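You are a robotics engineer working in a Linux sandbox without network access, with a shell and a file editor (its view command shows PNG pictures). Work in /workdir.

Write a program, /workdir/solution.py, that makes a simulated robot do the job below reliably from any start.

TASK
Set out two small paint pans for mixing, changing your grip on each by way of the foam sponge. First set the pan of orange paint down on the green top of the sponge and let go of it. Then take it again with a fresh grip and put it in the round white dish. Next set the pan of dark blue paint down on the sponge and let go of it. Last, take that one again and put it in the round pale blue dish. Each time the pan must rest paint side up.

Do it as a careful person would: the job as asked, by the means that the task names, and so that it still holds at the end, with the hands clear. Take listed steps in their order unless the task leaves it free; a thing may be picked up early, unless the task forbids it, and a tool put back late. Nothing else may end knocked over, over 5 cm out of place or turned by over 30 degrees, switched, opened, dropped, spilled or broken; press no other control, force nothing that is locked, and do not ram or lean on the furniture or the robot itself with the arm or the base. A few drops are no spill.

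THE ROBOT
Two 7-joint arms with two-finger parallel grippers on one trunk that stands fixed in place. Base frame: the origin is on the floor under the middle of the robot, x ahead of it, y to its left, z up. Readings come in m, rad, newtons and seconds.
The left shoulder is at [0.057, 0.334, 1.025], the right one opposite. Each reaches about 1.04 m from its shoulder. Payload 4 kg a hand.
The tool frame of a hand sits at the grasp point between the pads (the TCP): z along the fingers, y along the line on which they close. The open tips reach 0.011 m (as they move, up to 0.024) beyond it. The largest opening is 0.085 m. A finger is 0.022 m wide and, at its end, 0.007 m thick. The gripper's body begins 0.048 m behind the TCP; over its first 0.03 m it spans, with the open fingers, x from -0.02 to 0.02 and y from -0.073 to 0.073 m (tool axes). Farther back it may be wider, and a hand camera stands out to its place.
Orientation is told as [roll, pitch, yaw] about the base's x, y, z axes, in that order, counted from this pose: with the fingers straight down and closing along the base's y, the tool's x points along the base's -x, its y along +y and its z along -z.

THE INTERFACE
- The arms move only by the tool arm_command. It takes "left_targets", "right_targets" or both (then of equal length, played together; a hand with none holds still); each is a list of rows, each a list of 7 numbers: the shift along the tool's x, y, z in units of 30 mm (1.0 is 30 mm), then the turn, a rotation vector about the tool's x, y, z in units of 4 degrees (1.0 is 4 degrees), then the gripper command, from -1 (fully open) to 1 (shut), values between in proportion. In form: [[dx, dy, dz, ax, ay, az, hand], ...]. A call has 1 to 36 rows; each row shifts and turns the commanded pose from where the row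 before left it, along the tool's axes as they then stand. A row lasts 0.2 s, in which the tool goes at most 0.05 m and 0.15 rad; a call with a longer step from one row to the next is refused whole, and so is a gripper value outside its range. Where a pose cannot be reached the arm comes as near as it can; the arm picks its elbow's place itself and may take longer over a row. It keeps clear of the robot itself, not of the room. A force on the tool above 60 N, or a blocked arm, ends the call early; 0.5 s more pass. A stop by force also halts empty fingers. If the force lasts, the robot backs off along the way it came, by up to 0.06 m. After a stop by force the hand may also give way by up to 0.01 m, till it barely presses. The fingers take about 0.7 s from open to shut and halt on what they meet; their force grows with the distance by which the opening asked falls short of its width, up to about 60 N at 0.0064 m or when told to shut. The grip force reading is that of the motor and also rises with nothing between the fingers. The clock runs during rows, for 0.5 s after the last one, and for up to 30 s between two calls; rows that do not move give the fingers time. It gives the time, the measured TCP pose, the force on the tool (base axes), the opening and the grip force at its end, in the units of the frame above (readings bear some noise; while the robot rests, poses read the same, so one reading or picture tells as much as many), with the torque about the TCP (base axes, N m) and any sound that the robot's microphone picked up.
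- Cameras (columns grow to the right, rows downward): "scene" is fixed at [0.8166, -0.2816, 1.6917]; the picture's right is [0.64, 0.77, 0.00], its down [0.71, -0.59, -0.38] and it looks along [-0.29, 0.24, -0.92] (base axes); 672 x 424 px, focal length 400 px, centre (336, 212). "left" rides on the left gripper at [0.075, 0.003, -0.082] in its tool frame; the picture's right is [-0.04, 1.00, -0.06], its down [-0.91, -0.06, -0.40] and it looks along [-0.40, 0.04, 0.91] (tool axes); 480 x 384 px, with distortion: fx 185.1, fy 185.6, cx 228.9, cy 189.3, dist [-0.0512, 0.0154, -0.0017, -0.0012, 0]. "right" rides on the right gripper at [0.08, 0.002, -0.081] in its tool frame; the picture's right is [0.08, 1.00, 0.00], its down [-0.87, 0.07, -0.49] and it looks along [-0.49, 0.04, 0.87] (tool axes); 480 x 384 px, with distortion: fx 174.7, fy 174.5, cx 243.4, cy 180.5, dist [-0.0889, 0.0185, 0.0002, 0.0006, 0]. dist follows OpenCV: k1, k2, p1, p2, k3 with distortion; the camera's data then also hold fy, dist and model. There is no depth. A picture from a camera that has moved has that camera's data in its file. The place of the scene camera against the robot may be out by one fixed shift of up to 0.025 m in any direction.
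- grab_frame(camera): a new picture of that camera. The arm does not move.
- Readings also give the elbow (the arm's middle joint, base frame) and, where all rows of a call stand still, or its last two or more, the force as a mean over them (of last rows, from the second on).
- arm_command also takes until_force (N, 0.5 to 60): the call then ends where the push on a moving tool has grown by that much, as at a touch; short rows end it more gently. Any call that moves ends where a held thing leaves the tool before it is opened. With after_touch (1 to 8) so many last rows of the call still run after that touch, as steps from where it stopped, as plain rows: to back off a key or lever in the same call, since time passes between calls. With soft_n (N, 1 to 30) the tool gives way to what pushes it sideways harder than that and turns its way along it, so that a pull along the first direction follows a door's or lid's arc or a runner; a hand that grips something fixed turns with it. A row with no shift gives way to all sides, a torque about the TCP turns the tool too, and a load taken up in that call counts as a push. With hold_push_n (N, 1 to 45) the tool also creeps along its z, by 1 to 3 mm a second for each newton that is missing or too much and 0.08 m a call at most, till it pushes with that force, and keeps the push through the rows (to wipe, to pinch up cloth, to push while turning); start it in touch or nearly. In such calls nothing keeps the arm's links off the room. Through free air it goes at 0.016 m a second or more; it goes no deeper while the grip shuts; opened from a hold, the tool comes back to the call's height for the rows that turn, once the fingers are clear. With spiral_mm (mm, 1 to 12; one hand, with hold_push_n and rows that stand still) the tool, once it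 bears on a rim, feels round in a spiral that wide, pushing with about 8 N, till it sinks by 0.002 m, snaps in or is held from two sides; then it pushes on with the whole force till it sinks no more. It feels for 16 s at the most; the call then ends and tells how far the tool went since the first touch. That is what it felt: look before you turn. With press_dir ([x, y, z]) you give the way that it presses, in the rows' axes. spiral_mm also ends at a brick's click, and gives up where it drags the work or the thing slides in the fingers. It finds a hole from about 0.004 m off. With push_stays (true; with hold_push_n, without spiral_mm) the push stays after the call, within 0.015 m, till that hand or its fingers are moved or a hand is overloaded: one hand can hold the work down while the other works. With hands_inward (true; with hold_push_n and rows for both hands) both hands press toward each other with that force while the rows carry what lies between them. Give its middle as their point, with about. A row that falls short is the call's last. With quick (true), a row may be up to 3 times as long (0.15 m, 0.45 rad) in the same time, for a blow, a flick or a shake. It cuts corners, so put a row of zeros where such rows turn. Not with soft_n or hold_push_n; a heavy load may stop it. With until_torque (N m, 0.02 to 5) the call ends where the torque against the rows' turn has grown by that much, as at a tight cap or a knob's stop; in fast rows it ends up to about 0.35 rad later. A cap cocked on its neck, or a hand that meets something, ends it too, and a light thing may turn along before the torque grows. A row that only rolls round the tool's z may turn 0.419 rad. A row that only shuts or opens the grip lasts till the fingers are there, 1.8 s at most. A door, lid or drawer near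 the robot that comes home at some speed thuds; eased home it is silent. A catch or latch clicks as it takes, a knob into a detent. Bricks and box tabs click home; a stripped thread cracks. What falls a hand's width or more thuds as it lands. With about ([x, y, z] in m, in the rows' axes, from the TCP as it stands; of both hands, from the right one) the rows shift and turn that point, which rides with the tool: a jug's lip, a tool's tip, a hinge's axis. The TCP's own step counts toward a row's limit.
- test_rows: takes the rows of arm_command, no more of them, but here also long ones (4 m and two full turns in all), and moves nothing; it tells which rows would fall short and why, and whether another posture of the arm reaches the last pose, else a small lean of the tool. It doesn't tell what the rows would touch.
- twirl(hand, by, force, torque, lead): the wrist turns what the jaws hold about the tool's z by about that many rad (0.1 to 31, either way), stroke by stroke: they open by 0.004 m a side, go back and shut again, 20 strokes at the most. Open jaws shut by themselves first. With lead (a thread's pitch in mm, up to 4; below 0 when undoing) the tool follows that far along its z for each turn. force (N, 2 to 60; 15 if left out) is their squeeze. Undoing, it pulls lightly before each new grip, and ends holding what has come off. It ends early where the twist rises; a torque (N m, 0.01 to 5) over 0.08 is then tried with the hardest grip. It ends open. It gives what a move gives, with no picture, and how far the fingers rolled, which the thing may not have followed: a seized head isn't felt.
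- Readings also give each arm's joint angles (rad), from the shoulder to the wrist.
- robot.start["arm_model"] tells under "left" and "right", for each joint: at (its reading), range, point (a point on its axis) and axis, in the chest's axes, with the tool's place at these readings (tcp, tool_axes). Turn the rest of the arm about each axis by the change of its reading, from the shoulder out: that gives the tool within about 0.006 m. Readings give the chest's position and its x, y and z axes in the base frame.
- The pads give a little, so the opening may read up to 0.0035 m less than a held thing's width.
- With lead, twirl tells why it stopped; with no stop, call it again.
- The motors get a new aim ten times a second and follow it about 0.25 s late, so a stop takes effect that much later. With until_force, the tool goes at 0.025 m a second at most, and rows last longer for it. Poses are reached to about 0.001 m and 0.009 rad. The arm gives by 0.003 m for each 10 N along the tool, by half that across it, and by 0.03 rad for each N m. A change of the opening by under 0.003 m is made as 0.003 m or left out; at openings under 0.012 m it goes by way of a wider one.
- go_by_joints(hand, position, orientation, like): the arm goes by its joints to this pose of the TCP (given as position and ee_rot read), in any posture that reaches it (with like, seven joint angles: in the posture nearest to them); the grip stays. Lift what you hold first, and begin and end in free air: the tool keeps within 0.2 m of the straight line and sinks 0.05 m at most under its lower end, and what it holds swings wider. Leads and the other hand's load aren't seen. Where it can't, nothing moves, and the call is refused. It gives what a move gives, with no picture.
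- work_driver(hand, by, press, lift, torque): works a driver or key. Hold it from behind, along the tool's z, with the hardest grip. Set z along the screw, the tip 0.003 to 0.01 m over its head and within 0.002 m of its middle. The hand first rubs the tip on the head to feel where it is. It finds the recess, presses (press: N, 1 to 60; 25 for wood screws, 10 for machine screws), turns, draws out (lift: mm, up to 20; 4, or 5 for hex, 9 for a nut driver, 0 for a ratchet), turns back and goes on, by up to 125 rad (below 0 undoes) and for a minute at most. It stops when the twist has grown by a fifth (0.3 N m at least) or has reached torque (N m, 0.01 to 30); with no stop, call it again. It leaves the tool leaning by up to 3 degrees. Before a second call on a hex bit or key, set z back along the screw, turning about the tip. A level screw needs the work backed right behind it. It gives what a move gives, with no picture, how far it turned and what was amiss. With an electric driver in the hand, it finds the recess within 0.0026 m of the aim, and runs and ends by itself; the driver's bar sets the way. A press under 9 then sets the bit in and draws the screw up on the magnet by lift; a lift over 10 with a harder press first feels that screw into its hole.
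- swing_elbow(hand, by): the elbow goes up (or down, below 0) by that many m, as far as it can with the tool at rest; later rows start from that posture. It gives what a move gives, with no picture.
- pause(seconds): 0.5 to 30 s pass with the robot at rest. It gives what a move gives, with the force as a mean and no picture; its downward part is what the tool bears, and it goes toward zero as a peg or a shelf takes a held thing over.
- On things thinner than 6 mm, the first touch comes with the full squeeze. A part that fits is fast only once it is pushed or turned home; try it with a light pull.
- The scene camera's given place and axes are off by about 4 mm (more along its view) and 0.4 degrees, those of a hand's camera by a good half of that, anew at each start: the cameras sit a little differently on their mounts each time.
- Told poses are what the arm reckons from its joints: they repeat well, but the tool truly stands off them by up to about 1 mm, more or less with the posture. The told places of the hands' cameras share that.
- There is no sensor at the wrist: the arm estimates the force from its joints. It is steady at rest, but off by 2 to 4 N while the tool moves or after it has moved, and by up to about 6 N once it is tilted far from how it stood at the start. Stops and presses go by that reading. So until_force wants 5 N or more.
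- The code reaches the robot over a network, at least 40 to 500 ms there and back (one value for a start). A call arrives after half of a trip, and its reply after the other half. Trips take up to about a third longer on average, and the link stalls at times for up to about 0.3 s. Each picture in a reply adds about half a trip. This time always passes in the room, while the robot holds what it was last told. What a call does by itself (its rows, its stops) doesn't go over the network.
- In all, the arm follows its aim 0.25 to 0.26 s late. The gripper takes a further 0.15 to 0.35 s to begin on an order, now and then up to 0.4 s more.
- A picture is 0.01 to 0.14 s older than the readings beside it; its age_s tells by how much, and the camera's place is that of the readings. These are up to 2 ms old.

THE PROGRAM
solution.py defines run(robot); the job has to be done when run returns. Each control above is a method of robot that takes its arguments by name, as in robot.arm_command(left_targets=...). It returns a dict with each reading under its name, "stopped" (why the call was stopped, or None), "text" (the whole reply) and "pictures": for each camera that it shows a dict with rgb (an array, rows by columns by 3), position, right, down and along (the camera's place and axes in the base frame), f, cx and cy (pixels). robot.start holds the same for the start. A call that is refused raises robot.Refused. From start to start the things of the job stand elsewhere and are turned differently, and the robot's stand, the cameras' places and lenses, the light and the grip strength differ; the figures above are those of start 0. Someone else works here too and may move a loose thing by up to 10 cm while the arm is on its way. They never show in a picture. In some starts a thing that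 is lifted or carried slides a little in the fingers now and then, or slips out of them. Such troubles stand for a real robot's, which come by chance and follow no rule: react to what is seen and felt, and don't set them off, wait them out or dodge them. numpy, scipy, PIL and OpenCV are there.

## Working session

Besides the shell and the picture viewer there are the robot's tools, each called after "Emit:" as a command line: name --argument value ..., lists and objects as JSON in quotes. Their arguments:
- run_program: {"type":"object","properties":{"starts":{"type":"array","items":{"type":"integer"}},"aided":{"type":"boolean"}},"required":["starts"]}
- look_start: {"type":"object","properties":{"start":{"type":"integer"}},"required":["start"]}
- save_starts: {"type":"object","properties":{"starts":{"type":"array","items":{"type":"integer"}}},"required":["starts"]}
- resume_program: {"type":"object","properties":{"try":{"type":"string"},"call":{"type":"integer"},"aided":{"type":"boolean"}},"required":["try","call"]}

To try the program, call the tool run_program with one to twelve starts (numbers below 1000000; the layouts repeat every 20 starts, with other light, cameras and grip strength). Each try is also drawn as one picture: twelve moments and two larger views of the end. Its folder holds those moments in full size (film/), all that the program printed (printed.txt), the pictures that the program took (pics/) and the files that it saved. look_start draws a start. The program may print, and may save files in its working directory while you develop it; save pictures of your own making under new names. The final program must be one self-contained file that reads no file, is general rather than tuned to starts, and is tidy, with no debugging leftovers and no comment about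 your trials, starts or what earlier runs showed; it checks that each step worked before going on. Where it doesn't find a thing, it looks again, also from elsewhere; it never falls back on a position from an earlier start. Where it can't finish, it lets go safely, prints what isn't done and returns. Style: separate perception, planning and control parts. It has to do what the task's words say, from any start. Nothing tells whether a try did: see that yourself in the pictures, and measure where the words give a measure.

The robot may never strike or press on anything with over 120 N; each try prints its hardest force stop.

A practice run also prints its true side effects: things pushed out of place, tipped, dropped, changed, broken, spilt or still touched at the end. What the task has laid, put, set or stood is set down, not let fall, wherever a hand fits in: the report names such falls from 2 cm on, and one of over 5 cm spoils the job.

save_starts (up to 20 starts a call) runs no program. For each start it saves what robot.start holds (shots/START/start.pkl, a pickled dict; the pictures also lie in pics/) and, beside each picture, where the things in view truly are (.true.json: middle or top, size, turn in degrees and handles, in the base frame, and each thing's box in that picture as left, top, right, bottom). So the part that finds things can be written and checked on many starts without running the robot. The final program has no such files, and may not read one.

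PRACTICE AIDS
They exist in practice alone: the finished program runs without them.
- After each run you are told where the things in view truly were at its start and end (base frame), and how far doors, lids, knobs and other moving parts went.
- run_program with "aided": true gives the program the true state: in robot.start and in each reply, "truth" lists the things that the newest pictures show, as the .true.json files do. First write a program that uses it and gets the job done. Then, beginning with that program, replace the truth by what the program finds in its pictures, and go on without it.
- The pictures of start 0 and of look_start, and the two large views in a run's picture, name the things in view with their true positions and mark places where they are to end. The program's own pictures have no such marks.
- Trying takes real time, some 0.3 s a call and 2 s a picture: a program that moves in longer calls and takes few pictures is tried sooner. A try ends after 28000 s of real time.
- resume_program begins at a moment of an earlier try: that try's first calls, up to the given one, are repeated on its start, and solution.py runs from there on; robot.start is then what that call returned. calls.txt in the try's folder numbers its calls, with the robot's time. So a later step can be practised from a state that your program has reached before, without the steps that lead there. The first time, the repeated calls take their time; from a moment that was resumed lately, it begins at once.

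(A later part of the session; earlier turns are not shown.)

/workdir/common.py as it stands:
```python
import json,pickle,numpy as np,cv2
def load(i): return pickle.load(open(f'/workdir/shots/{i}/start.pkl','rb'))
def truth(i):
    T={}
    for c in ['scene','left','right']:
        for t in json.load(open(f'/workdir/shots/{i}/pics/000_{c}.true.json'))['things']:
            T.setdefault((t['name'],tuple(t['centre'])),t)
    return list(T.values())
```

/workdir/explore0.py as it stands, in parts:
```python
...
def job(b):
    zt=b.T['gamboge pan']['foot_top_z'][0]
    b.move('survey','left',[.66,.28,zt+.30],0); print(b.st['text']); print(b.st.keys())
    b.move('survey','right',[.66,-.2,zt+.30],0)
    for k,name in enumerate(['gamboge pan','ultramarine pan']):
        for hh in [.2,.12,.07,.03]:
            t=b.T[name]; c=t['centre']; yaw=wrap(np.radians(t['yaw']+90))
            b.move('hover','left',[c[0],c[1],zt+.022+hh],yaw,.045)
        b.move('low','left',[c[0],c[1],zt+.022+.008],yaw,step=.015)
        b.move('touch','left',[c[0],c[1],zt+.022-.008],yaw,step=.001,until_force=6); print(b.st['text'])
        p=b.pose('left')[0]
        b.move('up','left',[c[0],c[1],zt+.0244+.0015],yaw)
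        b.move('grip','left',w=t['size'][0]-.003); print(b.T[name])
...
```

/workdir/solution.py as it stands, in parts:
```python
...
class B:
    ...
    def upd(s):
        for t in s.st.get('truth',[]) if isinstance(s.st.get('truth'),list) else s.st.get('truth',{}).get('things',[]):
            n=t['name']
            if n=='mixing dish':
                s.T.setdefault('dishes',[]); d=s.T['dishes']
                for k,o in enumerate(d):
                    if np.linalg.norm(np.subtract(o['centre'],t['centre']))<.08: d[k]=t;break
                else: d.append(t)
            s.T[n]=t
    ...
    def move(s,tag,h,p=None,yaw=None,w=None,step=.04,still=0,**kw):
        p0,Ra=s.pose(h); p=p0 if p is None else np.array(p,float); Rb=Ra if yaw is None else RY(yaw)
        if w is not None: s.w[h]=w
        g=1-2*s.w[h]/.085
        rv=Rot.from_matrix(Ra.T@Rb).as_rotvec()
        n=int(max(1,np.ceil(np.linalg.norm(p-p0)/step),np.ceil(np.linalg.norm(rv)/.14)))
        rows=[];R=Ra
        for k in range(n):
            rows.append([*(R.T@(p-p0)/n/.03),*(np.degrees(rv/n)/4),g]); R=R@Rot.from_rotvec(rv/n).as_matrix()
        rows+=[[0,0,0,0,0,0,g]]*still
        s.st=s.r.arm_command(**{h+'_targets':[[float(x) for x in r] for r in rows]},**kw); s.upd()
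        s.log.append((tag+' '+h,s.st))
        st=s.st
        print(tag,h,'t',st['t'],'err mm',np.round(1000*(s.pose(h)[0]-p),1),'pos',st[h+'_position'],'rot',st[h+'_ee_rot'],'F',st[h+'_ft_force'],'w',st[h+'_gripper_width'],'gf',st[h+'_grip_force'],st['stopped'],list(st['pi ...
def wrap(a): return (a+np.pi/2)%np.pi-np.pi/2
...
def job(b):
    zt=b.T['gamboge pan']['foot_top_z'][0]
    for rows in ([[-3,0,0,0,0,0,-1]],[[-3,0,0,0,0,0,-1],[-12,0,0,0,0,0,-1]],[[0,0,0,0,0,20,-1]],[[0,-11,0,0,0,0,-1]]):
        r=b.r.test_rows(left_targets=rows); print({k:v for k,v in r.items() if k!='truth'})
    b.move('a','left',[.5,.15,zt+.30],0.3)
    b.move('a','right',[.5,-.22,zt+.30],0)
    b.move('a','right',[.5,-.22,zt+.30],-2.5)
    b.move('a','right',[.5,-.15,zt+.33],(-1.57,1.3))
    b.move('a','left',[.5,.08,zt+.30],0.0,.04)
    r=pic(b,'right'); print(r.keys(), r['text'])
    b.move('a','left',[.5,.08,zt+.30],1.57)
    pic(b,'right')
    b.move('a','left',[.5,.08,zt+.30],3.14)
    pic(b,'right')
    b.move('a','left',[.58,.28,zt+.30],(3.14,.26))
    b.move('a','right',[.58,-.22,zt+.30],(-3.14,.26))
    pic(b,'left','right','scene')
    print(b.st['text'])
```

```bash
cd /workdir; cat > kin.py <<'E'
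from common import *
from scipy.spatial.transform import Rotation as Rot
R0=np.diag([-1.,1,-1])
class Arm:
    def __init__(s,m,chest):
        s.at=np.array(m['at']); s.pt=np.array(m['point'])+chest; s.ax=np.array(m['axis']); s.ax/=np.linalg.norm(s.ax,axis=1)[:,None]
        s.tcp=np.array(m['tcp'])+chest; s.R=np.array(m['tool_axes']).T; s.rng=np.array(m['range'])
    def fk(s,q):
        R=np.eye(3);t=np.zeros(3);A=[];P=[]
        Rs=Rot.from_rotvec(s.ax*(q-s.at)[:,None]).as_matrix()
        for i in range(7):
            A.append(R@s.ax[i]);P.append(R@s.pt[i]+t)
            t=t+R@(s.pt[i]-Rs[i]@s.pt[i]);R=R@Rs[i]
        p=R@s.tcp+t;A=np.array(A);P=np.array(P)
        return p,R@s.R,np.vstack([np.cross(A,p-P).T,A.T])
    def track(s,q,p1,R1,n=20):
        p0,Ra,_=s.fk(q); rv=Rot.from_matrix(R1@Ra.T).as_rotvec()
        for k in range(1,n+1):
            for it in range(2):
                p,R,J=s.fk(q)
                e=np.r_[p0+(p1-p0)*k/n-p,Rot.from_matrix(Rot.from_rotvec(rv*k/n).as_matrix()@Ra@R.T).as_rotvec()]
                q=q+J.T@np.linalg.solve(J@J.T+1e-4*np.eye(6),e)
        return q
if __name__=='__main__':
  for f in ['003_start0','004_start19']:
    log=[x for x in pickle.load(open(f'runs/{f}/log.pkl','rb')) if not x[0].startswith('pic')]
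    st=log[0][1]
    for (t0,a),(t,b) in list(zip(log,log[1:]))[:21]:
        h=t.split()[1]; arm=Arm(st['arm_model'][h],np.array(st['chest position']))
        q0=np.array(a[h+'_joint angles']); q1=np.array(b[h+'_joint angles'])
        if abs(q1-q0).max()<.15: continue
        q=arm.track(q0,np.array(b[h+'_position']),Rot.from_euler('xyz',b[h+'_ee_rot']).as_matrix()@R0)
        print(t,np.round(q1-q0,2),'err',np.round(q-q1,2),'fk',np.round(arm.fk(q1)[0]-b[h+'_position'],4))
E
python3 kin.py
```

```text
survey left [ 0.45  0.2   0.18 -0.75  0.09  0.34  0.18] err [-0.    0.01 -0.02 -0.    0.02  0.01 -0.01] fk [-0.0002  0.0003 -0.0004]
survey right [-0.26  0.35  0.05 -0.7   0.06  0.34  0.43] err [ 0.01 -0.    0.02  0.   -0.02 -0.    0.01] fk [-0.0002  0.0001 -0.0006]
hover left [-0.21 -0.03 -0.1   0.53  0.03 -0.29  0.02] err [ 0.   -0.    0.01 -0.   -0.01 -0.    0.01] fk [ 0.0001 -0.0001  0.0005]
carry left [ 0.18  0.    0.05 -0.08 -0.04 -0.01 -0.35] err [ 0.   -0.    0.01  0.   -0.01 -0.01  0.  ] fk [0.0005 0.0004 0.0006]
rise left [ 0.02 -0.12 -0.07 -0.21 -0.1   0.26  0.09] err [ 0.   -0.    0.01 -0.   -0.   -0.    0.  ] fk [ 0.0003 -0.0001  0.0007]
park left [-0.64 -0.09 -0.12  0.11 -0.03  0.04  0.49] err [-0.    0.01 -0.01 -0.    0.01  0.   -0.01] fk [-0.0004 -0.0001 -0.    ]
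hover right [ 0.5   0.35  0.06 -0.68  0.02  0.29 -0.32] err [-0.   -0.02 -0.01  0.04  0.   -0.02 -0.01] fk [ 0.0002 -0.0001  0.0005]
hover right [ 0.04  0.05 -0.16 -0.03  0.16 -0.02 -0.03] err [ 0.   -0.    0.16 -0.01 -0.16  0.01  0.01] fk [ 0.     -0.0002 -0.0005]
a left [ 0.48  0.14  0.52 -0.11 -0.2   0.42 -0.49] err [-0.03 -0.2  -0.32  0.    0.23 -0.19 -0.18] fk [-0.0001 -0.0002  0.0004]
a right [-0.16 -0.11 -0.05  0.01 -0.07  0.08  0.13] err [ 0. -0. -0.  0. -0. -0. -0.] fk [ 0.0001 -0.0007  0.0004]
a right [ 0.35 -0.11  0.58  0.01 -0.26 -0.05 -2.27] err [-0.01  0.   -0.01  0.    0.   -0.   -0.  ] fk [ 0.0004 -0.0008  0.0001]
a right [-0.79  0.36 -0.46  0.31 -1.02 -0.14  1.89] err [-0.  0. -0.  0. -0. -0.  0.] fk [ 0.0002 -0.0004  0.0008]
a left [-0.05  0.24  0.38  0.01 -0.3   0.28 -0.09] err [ 0.05 -0.21 -0.34  0.    0.26 -0.26 -0.14] fk [ 0.0001  0.0001 -0.0003]
a right [ 1.16 -0.36  1.   -0.27  0.86 -0.14 -2.36] err [-0.24  0.   -0.34 -0.01  0.16  0.   -0.13] fk [-0.0002 -0.0004  0.0003]
```

```bash
cd /workdir; mkdir -p parts; cat > aided1.py <<'E'
import numpy as np, pickle, cv2
from scipy import ndimage
from scipy.spatial.transform import Rotation as Rot
HANDS=('left','right')
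TIP=.024
def tipz(w): return np.sqrt(.0575**2-(w/2-.0055)**2)-.0333
def tool_frame(pose):
    pose=np.asarray(pose,float); h,l=pose[...,3],pose[...,4]; o=np.zeros_like(h)
    u=np.stack([np.cos(h),np.sin(h),o],-1); up=np.stack([o,o,o+1],-1)
    c,s=np.cos(l)[...,None],np.sin(l)[...,None]
    x=c*u+s*up; z=s*u-c*up; y=np.cross(z,x)
    side=.011*np.sign(l)[...,None]
    tcp=pose[...,:3]-TIP*z+side*x-side*(1-abs(l)[...,None]/(np.pi/4))*u
    return tcp,np.stack([x,y,z],-1)
def wrap(a,p=2*np.pi): return (a+p/2)%p-p/2
BALLS=np.array([[0,.03,-.012,.014],[0,-.03,-.012,.014],[0,.042,-.04,.02],[0,-.042,-.04,.02],[0,.05,-.065,.022],[0,-.05,-.065,.022],[.08,0,-.102,.026],[-.035,0,-.1,.027],[0,0,-.11,.043],[.058,.03,-.152,.02],[.058,-.03,-.152,.02],[0,0,-.16,.045],[0,0,-.21,.047],[0,0,-.26,.05],[0,0,-.31,.06]])
class B:
    def __init__(s,r):
        s.r=r; s.st=r.start; s.log=[('start',r.start)]; s.w={'left':.085,'right':.085}; s.T={}
        s.head={h:np.pi*np.sign(r.start['arm_model'][h]['at'][6]*r.start['arm_model'][h]['axis'][6][2]) for h in HANDS}
        s.sh={h:np.add(r.start['arm_model'][h]['point'][1],r.start['chest position']) for h in HANDS}
        s.upd(s.st)
    def upd(s,st):
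        for t in st.get('truth',[]):
            n=t['name']
            if n=='mixing dish':
                d=s.T.setdefault('dishes',[])
                if len(d)<2: d.append(t); d.sort(key=lambda t:-t['centre'][1])
                else:
                    k=np.argmin([np.linalg.norm(np.subtract(o['centre'],t['centre']))+.001*abs(wrap(o['yaw']-t['yaw'],360)) for o in d]); d[k]=t
                for k,o in enumerate(d): s.T['dish%d'%k]=o
            else: s.T[n]=t
    def frame(s,h): return np.array(s.st[h+'_position']), Rot.from_euler('xyz',s.st[h+'_ee_rot']).as_matrix()@np.diag([-1.,1,-1])
    def pose(s,h):
        p,R=s.frame(h); hd=s.head[h]+wrap(np.arctan2(R[0,1],-R[1,1])-s.head[h]); l=np.arctan2(R[2,0],-R[2,2])
        return np.r_[p-tool_frame([0,0,0,hd,l])[0],hd,l]
    def rows(s,h,way,step):
        p,R=s.frame(h); a=s.pose(h); rows=[]; g=1-2*s.w[h]/.085
        for b in way:
            b=np.array(b,float); n=int(max(1,np.ceil(np.linalg.norm((b-a)[:3])/step),np.ceil(np.linalg.norm((b-a)[3:])/.13)))
            for k in range(1,n+1):
                p1,R1=tool_frame(a+(b-a)*k/n)
                rows.append([float(v) for v in [*(R.T@(p1-p)/.03),*(np.degrees(Rot.from_matrix(R.T@R1).as_rotvec())/4),g]]); p,R=p1,R1
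            a=b
        s.head[h]=a[3]
        return rows or [[0,0,0,0,0,0,g]]
    def move(s,tag,ways,step=.035,**kw):
        rows={h:s.rows(h,w,step) for h,w in ways.items()}; n=max(map(len,rows.values()))
        for h in rows: rows[h]+=[[0,0,0,0,0,0,rows[h][-1][6]]]*(n-len(rows[h]))
        for k in range(0,n,36):
            s.st=st=s.r.arm_command(**{h+'_targets':r[k:k+36] for h,r in rows.items()},**kw); s.upd(st); s.log.append((tag+' '+'+'.join(ways),st))
            if st['stopped']: break
        for h,w in ways.items():
            print(tag,h,'t',st['t'],'err',np.round(1000*(s.pose(h)-w[-1]),1) if len(w) else '','F',st[h+'_ft_force'],'w',st[h+'_gripper_width'],'gf',st[h+'_grip_force'],st['stopped'],[l for l in st['text'].split('\n') if 'reach' in l])
    def pic(s,tag,*cams):
        for c in cams:
            r=s.r.grab_frame(camera=c); s.upd(r); s.log.append(('pic '+tag+' '+c,r))
    def clearance(s,poses):
        p,R=tool_frame(poses); c=p[...,None,:]+np.einsum('...ij,kj->...ki',R,BALLS[:,:3]); d=np.full(c.shape[:-1],1.)
        for n,r in [('kitchen roll',.056),('measuring jug',.085),('brush pot',.04),('sponge',.045)]:
            if n in s.T:
                t=s.T[n]; top=t.get('top_z') or t['foot_top_z'][1]
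                d=np.minimum(d,np.hypot(np.maximum(0,np.linalg.norm(c[...,:2]-t['centre'][:2],axis=-1)-r),np.maximum(0,c[...,2]-top)))
        return (d-BALLS[:,3]).min(-1)
    def site(s,h,p,hd,l):
        hd=np.atleast_1d(hd); P=np.c_[np.tile(p,(len(hd),1)),hd,np.full(len(hd),l)]; Q=back(P,.06); P=np.stack([P,Q])
        t,R=tool_frame(P); wr=t-.31*R[...,2]-s.sh[h]; reach=np.linalg.norm(wr,axis=-1).max(0)
        roll=abs(hd-np.arctan2(wr[0,:,1],wr[0,:,0])); cl=s.clearance(P).min(0)
        return (np.maximum(0,reach-.68)/.03)**2+1e3*(reach>.718)+.3*roll**2+1e3*(roll>2.5)+(np.maximum(0,.03-cl)/.01)**2+((l-.05)/.3)**2
    def plan(s,a,yaw,b,nxt=None):
        best=None; H=np.radians(np.arange(-150,151,15.))
        for h in HANDS:
            for l in np.radians([0,8,15,22,30,38]):
                cb=s.site(h,b,H,l)
                hs=wrap(yaw+np.arange(4)*np.pi/2); ca=s.site(h,a,hs,l)
                for k in range(4):
                    c=ca[k]+cb+.2*abs(H-hs[k])+(k%2)*1.0
                    if nxt is not None: c=c+nxt[np.round(np.degrees(H-k*np.pi/2)/15).astype(int)%12]
                    j=np.argmin(c)
                    if best is None or c[j]<best[0]: best=(c[j],h,l,k,hs[k],H[j])
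        return best
def back(P,d):
    P=np.array(P,float); z=tool_frame(P)[1][...,2]; P[...,:3]+=d*z/z[...,2:]; return P
def up(P,d): return np.add(P,[0,0,d,0,0])
def run(robot):
    b=B(robot)
    try: job(b)
    finally:
        for t,s in b.log:
            for p in s['pictures'].values(): p['rgb']=cv2.imencode('.png',p['rgb'])[1]
        pickle.dump(b.log,open('log.pkl','wb'))
def job(b):
    zt=b.T['gamboge pan']['foot_top_z'][0]
    sv={'left':[.62,.27,zt+.28,0,.26],'right':[.62,-.25,zt+.28,0,.26]}
    b.move('survey',{h:[np.r_[b.pose(h)[:2],zt+.28,b.pose(h)[3]/2,0],sv[h]] for h in HANDS})
    b.pic('survey','left','right','scene')
    cur=None
    def spot(n):
        t=b.T[n]; return np.r_[t['centre'][:2],t['top_z'] if n=='sponge' else t['foot_top_z'][0]+(.003 if 'dish' in n else 0)]
    def show(n): t=b.T[n]; print('    ',n,t['centre'],t['yaw'],t['tilt'])
    for i,name in enumerate(['gamboge pan','ultramarine pan']):
        dish='dish%d'%i
        for goal in ['sponge',dish]:
          for attempt in range(4):
            a=spot(name); yaw=np.radians(b.T[name]['yaw']+90); show(name)
            if b.T[name]['tilt']>30 or a[2]<zt-.01: print('FLIPPED/LOST'); b.pic('lost',cur,'scene'); return
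            nxt=np.array([b.plan(spot('sponge'),np.radians(15*j),spot(dish))[0] for j in range(12)]) if goal=='sponge' else None
            c,h,l,k,h0,h1=b.plan(a,yaw,spot(goal),nxt); print('PLAN',name,goal,round(c,1),h,np.degrees([l,h0,h1]).round(),k)
            if cur and cur!=h:
                P=b.pose(cur); b.move('park',{cur:[back(P,zt+.28-P[2])*[1,1,1,1,1]-[.04,0,0,0,0],[.5,.36*(1 if cur=='left' else -1),zt+.28,0,.26]]})
            G=np.r_[a+[0,0,.0012],h0,l]; size=b.T[name]['size'][k%2]; b.w[h]=size+.022
            P=b.pose(h); way=[]
            if np.linalg.norm(P[:2]-G[:2])>.12 or cur!=h:
                way=[back(G,.13)]
            cur=h
            if way: b.move('high',{h:way}); b.pic('high',h)
            b.move('hover',{h:[back(G,.05)]}); b.pic('hover',h)
            if np.linalg.norm(spot(name)-a)>.004: print('MOVED',name); continue
            b.move('low',{h:[back(G,.012),up(G,.004)]},.015); b.pic('low',h)
            if np.linalg.norm(spot(name)-a)>.004: print('MOVED LATE',name); b.move('hover',{h:[back(G,.05)]}); continue
            if a[2]<zt+.01:
                b.move('touch',{h:[up(G,-.010)]},.001,until_force=6); print('TOUCH',b.pose(h)[2]+(TIP-tipz(b.w[h]))*np.cos(l)-a[2])
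            b.move('level',{h:[G]},.01)
            b.w[h]=size-.004; b.move('grip',{h:[]}); show(name)
            L=G.copy(); L[2]=zt+.05; b.move('lift',{h:[L]},.015); b.pic('held',h); show(name)
            ok=False
            for _ in range(3):
                if b.st[h+'_gripper_width']<size-.0025: break
                g=spot(goal); D=np.r_[g+[0,0,.0012],h1,l]; E=D.copy(); E[2]=zt+.05
                b.move('carry',{h:[E]},.025); b.pic('over',h); show(name)
                if np.linalg.norm(spot(goal)-g)<.005: ok=b.st[h+'_gripper_width']>size-.0025; break
                print('MOVED',goal)
            if ok:
                b.move('lower',{h:[up(D,.005)]},.012); show(name)
                b.move('set',{h:[up(D,0 if goal=='sponge' else -.005)]},.001,until_force=6); show(name); print('SET',goal,b.pose(h)[2]-D[2])
                b.w[h]=size+.012; b.move('open',{h:[]}); show(name)
                b.move('rise',{h:[up(D,.015),back(D,.06)]},.02); b.pic('placed',h); show(name)
                if np.linalg.norm(spot(name)-spot(goal))<.02: break
            else:
                print('SLIPPED'); b.w[h]=.07; b.move('rise',{h:[back(b.pose(h),.07)]}); b.pic('slipped',h,'scene'); show(name)
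    P=b.pose(cur); b.move('park',{cur:[back(P,zt+.28-P[2])-[.04,0,0,0,0],[.5,.36*(1 if cur=='left' else -1),zt+.28,0,.26]]})
    b.pic('end','scene','left','right')
    print('DONE')
E
cp aided1.py solution.py
```

```text
(no output)
```

Emit:
run_program --starts '[0,7]' --aided true

```text
start 0: the program ran to its end; ended at 108 s after 94 calls; force stops 0; side effects: none; picture: runs/005_start0/film.png
truly, at the start (base frame, m): gamboge pan middle [0.591, 0.28, 0.725], turned 75.0 degrees; sponge middle [0.6, 0.196, 0.737]; mixing dish middle [0.752, 0.071, 0.732], turned -150.0 degrees; ultramarine pan middle [0.642, 0.416, 0.725], turned -96.0 degrees; mixing dish middle [0.665, -0.361, 0.732], turned 39.0 degrees; permanent rose pan middle [0.734, 0.222, 0.725], turned -19.0 degrees; brush pot middle [0.817, 0.447, 0.773], turned -5.0 degrees; brush drawer middle [0.706, 0.428, 0.633], slid to 0.0 (shut 0.0, open 0.317); test paper middle [0.867, 0.429, 0.721], its own corners [[0.789, 0.466, 0.721], [0.803, 0.371, 0.721], [0.946, 0.392, 0.721], [0.932, 0.487, 0.721]], 100% lying open
truly, at the end (base frame, m): gamboge pan middle [0.753, 0.07, 0.729], turned 75.0 degrees; sponge middle [0.6, 0.196, 0.737]; mixing dish middle [0.752, 0.071, 0.732], turned -150.0 degrees; ultramarine pan middle [0.665, -0.362, 0.729], turned -75.0 degrees; mixing dish middle [0.665, -0.361, 0.732], turned 39.0 degrees; permanent rose pan middle [0.734, 0.222, 0.725], turned -19.0 degrees; brush pot middle [0.817, 0.447, 0.773], turned -5.0 degrees
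truly, parts that move: brush drawer slides from 0 (shut) to 317 (open) mm: 0 at the start, 0 to 0 on the way, 0 at the end; paint drawer slides from 0 (shut) to 317 (open) mm: 0 at the start, 0 to 0 on the way, 0 at the end; round paintbrush bristles turns from 0 (shut) to 55 (open) degrees: 0 at the start, 0 to 0 on the way, 0 at the end; paint tin lid turns from 0 (shut) to 180 (open) degrees: -0 at the start, -0 to -0 on the way, -0 at the end
-1.   1.  -1.2  0.3 -3.6] F [-0.4, 0.7, -1.1] w 0.0185 gf 28.4 None []
     ultramarine pan [0.598, 0.196, 0.773] -75.0 0
lower left t 75.5 err [-0.2  0.1  0.3 -2.5 -1.6] F [-0.5, 1.1, -0.1] w 0.0185 gf 27.9 None []
     ultramarine pan [0.599, 0.195, 0.762] -75.0 0
set left t 77.4 err [ 0.2 -0.9  0.4 -1.9  5.4] F [-0.5, 0.2, -0.2] w 0.0185 gf 27.5 None []
     ultramarine pan [0.6, 0.195, 0.757] -75.0 0
SET sponge 0.00036243941140912117
open left t 78.6 err  F [-0.4, 0.3, 0.0] w 0.0305 gf 0.1 None []
     ultramarine pan [0.6, 0.195, 0.756] -75.0 0
rise left t 80.0 err [ 0.1  0.9 -0.7 -2.8 -1.6] F [-0.2, 0.1, -0.2] w 0.0305 gf 0.0 None []
     ultramarine pan [0.6, 0.195, 0.756] -75.0 0
     ultramarine pan [0.6, 0.195, 0.756] -75.0 0
PLAN ultramarine pan dish1 1.6 right [15. 15. 15.] 0
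park left t 82.8 err [-0.8 -0.9  0.5  7.1  0. ] F [-0.7, -0.1, 0.2] w 0.0305 gf 0.0 None []
high right t 86.0 err [ 0.3  0.6 -0.2 -4.   5.2] F [0.8, -2.1, 0.0] w 0.04 gf 0.0 None []
hover right t 87.5 err [-0.   0.   0.4  4.3 -6.8] F [-0.3, -2.5, 0.6] w 0.04 gf 0.0 None []
low right t 89.0 err [-0.1  0.3 -0.1  2.7  3.2] F [0.7, -2.2, 1.3] w 0.04 gf 0.0 None []
level right t 90.2 err [ 0.5 -0.3  0.5 -5.9 -1.8] F [-0.3, -1.9, 2.7] w 0.04 gf 0.2 None []
grip right t 92.1 err  F [0.3, -1.8, 2.9] w 0.0185 gf 27.9 None []
     ultramarine pan [0.6, 0.195, 0.756] -75.0 0
lift right t 93.1 err [-0.3  0.6  0.3  2.7  3.2] F [1.0, -2.0, 0.3] w 0.0185 gf 28.4 None []
     ultramarine pan [0.599, 0.195, 0.774] -75.0 1
carry right t 98.4 err [-1.1  0.2 -3.6  5.6  1.2] F [0.0, -2.5, 0.8] w 0.0185 gf 28.6 None []
     ultramarine pan [0.663, -0.361, 0.771] -75.0 0
lower right t 99.9 err [-0.4 -0.6  1.1 -5.2 -5.8] F [1.6, -1.7, 2.6] w 0.0185 gf 28.5 None []
     ultramarine pan [0.664, -0.362, 0.734] -75.0 0
set right t 102.4 err [ 0.6 -0.9  6.3 -5.2 -3.8] F [-0.5, -1.3, 2.1] w 0.0185 gf 28.3 stopped in row 10 (right hand): the force on the tool changed by as much as was asked; the commanded pose now lies on the row's line, as far along as the tool got []
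     ultramarine pan [0.665, -0.362, 0.729] -75.0 0
SET dish1 0.0012877272035126675
open right t 103.6 err  F [-0.5, -1.3, 1.8] w 0.03 gf 0.0 None []
     ultramarine pan [0.665, -0.362, 0.729] -75.0 0
rise right t 105.0 err [-0.9 -0.6  0.   3.3  7.2] F [-0.5, -0.2, 0.9] w 0.03 gf 0.1 None []
     ultramarine pan [0.665, -0.362, 0.729] -75.0 0
park right t 107.7 err [ 0.4  0.6 -0.6 -5.6  5. ] F [0.9, -2.3, 0.1] w 0.03 gf 0.0 None []
DONE

start 7: the program ran to its end; ended at 110 s after 74 calls; force stops 0; side effects: none; picture: runs/005_start7/film.png
truly, at the start (base frame, m): gamboge pan middle [0.629, 0.195, 0.711], turned 154.0 degrees; sponge middle [0.696, 0.189, 0.722]; mixing dish middle [0.653, 0.023, 0.718], turned -60.0 degrees; ultramarine pan middle [0.696, 0.368, 0.711], turned 65.0 degrees; mixing dish middle [0.69, -0.14, 0.718], turned 40.0 degrees; kitchen roll middle [0.695, 0.525, 0.811], turned 119.0 degrees; permanent rose pan middle [0.767, 0.242, 0.711], turned -88.0 degrees; brush drawer middle [0.741, 0.446, 0.621], slid to 0.0 (shut 0.0, open 0.31)
truly, at the end (base frame, m): gamboge pan middle [0.653, 0.022, 0.715], turned -135.0 degrees; sponge middle [0.696, 0.189, 0.722]; mixing dish middle [0.653, 0.023, 0.718], turned -60.0 degrees; ultramarine pan middle [0.69, -0.14, 0.715], turned 60.0 degrees; mixing dish middle [0.69, -0.14, 0.718], turned 40.0 degrees; kitchen roll middle [0.695, 0.525, 0.811], turned 119.0 degrees; permanent rose pan middle [0.767, 0.242, 0.711], turned -88.0 degrees; paint drawer middle [0.808, -0.17, 0.621], slid to 0.0 (shut 0.0, open 0.31)
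truly, parts that move: brush drawer slides from 0 (shut) to 310 (open) mm: 0 at the start, 0 to 0 on the way, 0 at the end; paint drawer slides from 0 (shut) to 310 (open) mm: 0 at the start, 0 to 0 on the way, 0 at the end; round paintbrush bristles turns from 0 (shut) to 55 (open) degrees: 0 at the start, 0 to 0 on the way, 0 at the end; paint tin lid turns from 0 (shut) to 180 (open) degrees: -0 at the start, -0 to -0 on the way, -0 at the end
ine pan [0.695, 0.368, 0.711] 65.0 0
lift left t 71.0 err [-0.7  0.4  0.4  5.7 -2. ] F [1.6, -1.0, -0.2] w 0.0179 gf 42.7 None []
     ultramarine pan [0.694, 0.369, 0.76] 65.0 0
carry left t 73.9 err [ 0.   0.4 -0.4 -5.   0. ] F [1.5, 0.5, -1.2] w 0.0179 gf 42.3 None []
     ultramarine pan [0.695, 0.189, 0.76] 60.0 0
lower left t 75.7 err [-0.4 -0.1  0.6  3.   0. ] F [1.7, 0.2, -1.4] w 0.0176 gf 42.4 None []
     ultramarine pan [0.695, 0.189, 0.746] 60.0 0
set left t 77.8 err [-0.2 -0.2  0.4  3.   0. ] F [2.0, -0.2, -0.1] w 0.0176 gf 42.4 None []
     ultramarine pan [0.695, 0.189, 0.741] 60.0 0
SET sponge 0.00040000000000006697
open left t 79.2 err  F [2.2, 0.1, -0.2] w 0.0294 gf 0.4 None []
     ultramarine pan [0.695, 0.189, 0.741] 60.0 0
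rise left t 80.8 err [ 0.2  0.  -0.5  4.   0. ] F [0.7, -0.3, -1.0] w 0.0294 gf 0.1 None []
     ultramarine pan [0.695, 0.189, 0.741] 60.0 0
     ultramarine pan [0.695, 0.189, 0.741] 60.0 0
PLAN ultramarine pan dish1 2.0 left [ 15. -30. -30.] 2
hover left t 82.9 err [-0.1  0.2  1.1  2.   2.2] F [2.3, -0.2, -2.2] w 0.0406 gf 0.1 None []
low left t 85.0 err [-0.2 -0.3 -1.1  2.   0.2] F [0.9, -0.2, 0.0] w 0.0406 gf 0.1 None []
level left t 86.4 err [ 0.1 -0.1 -0.  -7.   1.2] F [0.9, 0.6, -0.9] w 0.0406 gf 0.0 None []
grip left t 88.6 err  F [0.8, 0.5, -0.9] w 0.0179 gf 34.9 None []
     ultramarine pan [0.695, 0.189, 0.741] 60.0 0
lift left t 90.3 err [ 0.  -0.3 -0.2  1.5  1.2] F [0.7, 0.5, -1.2] w 0.0176 gf 40.4 None []
     ultramarine pan [0.694, 0.189, 0.759] 60.0 0
carry left t 94.5 err [0.1 2.1 0.1 2.  0.2] F [1.5, 1.1, -1.6] w 0.0176 gf 40.2 None []
     ultramarine pan [0.689, -0.139, 0.759] 60.0 0
lower left t 96.6 err [ 0.2 -1.   0.8  1.5  1.2] F [0.7, 0.5, -0.8] w 0.0176 gf 40.8 None []
     ultramarine pan [0.69, -0.141, 0.718] 60.0 0
set left t 99.7 err [ 0.8 -1.4  7.4 -7.   5.2] F [0.5, 1.0, -0.1] w 0.0176 gf 40.4 stopped in row 11 (left hand): the force on the tool changed by as much as was asked; the commanded pose now lies on the row's line, as far along as the tool got []
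     ultramarine pan [0.69, -0.141, 0.715] 60.0 0
SET dish1 0.0024481697312553896
open left t 101.2 err  F [0.9, 0.8, -0.5] w 0.0294 gf 0.0 None []
     ultramarine pan [0.69, -0.14, 0.715] 60.0 0
rise left t 102.8 err [-0.5 -0.2 -0.1  2.   5.2] F [0.5, 0.4, -1.1] w 0.0294 gf 0.0 None []
     ultramarine pan [0.69, -0.14, 0.715] 60.0 0
park left t 108.3 err [ 0.1  0.4  0.7  1.1 -2. ] F [1.2, 0.9, -1.2] w 0.0294 gf 0.0 None []
DONE
```

```bash
cd /workdir; python3 - <<'E'
s=open('aided1.py').read()
s=s.replace("HANDS=('left','right')","HANDS=('left','right')\nimport builtins\n_F=open('out.txt','w')\ndef print(*a): builtins.print(*a,file=_F,flush=True)")
open('aided1.py','w').write(s); open('solution.py','w').write(s)
E
cat >> common.py <<'E'
def loadlog(d):
    log=pickle.load(open(f'{d}/log.pkl','rb'))
    for e in log:
        for p in e[1].get('pictures',{}).values():
            if p['rgb'].ndim<3: p['rgb']=cv2.imdecode(p['rgb'],1)
    return log
def sheet(ims,cols,path='/tmp/a.png',scale=1,labels=None):
    h=max(i.shape[0] for i in ims); w=max(i.shape[1] for i in ims); rows=-(-len(ims)//cols)
    o=np.zeros((rows*h,cols*w,3),np.uint8)
    for k,i in enumerate(ims):
        if i.ndim==2: i=np.dstack([i]*3)
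        o[k//cols*h:k//cols*h+i.shape[0],k%cols*w:k%cols*w+i.shape[1]]=i
    o=cv2.resize(o,None,fx=scale,fy=scale,interpolation=cv2.INTER_AREA if scale<1 else cv2.INTER_CUBIC)
    for k,l in enumerate(labels or []): cv2.putText(o,str(l),(int(k%cols*w*scale)+3,int(k//cols*h*scale)+13),0,.45,(0,255,255),1)
    cv2.imwrite(path,o[...,::-1])
E
python3 - <<'E'
from common import *
log=loadlog('runs/005_start0')
P=[(t,list(s['pictures'].values())[0]['rgb']) for t,s in log if t.startswith('pic') and 'scene' not in t]
P=[P[i] for i in [0,2,3,4,5,6,7,9,10,11,12,-3]]
sheet([p[1] for p in P],4,scale=.8,labels=[p[0] for p in P])
E
```

```text
(no output)
```

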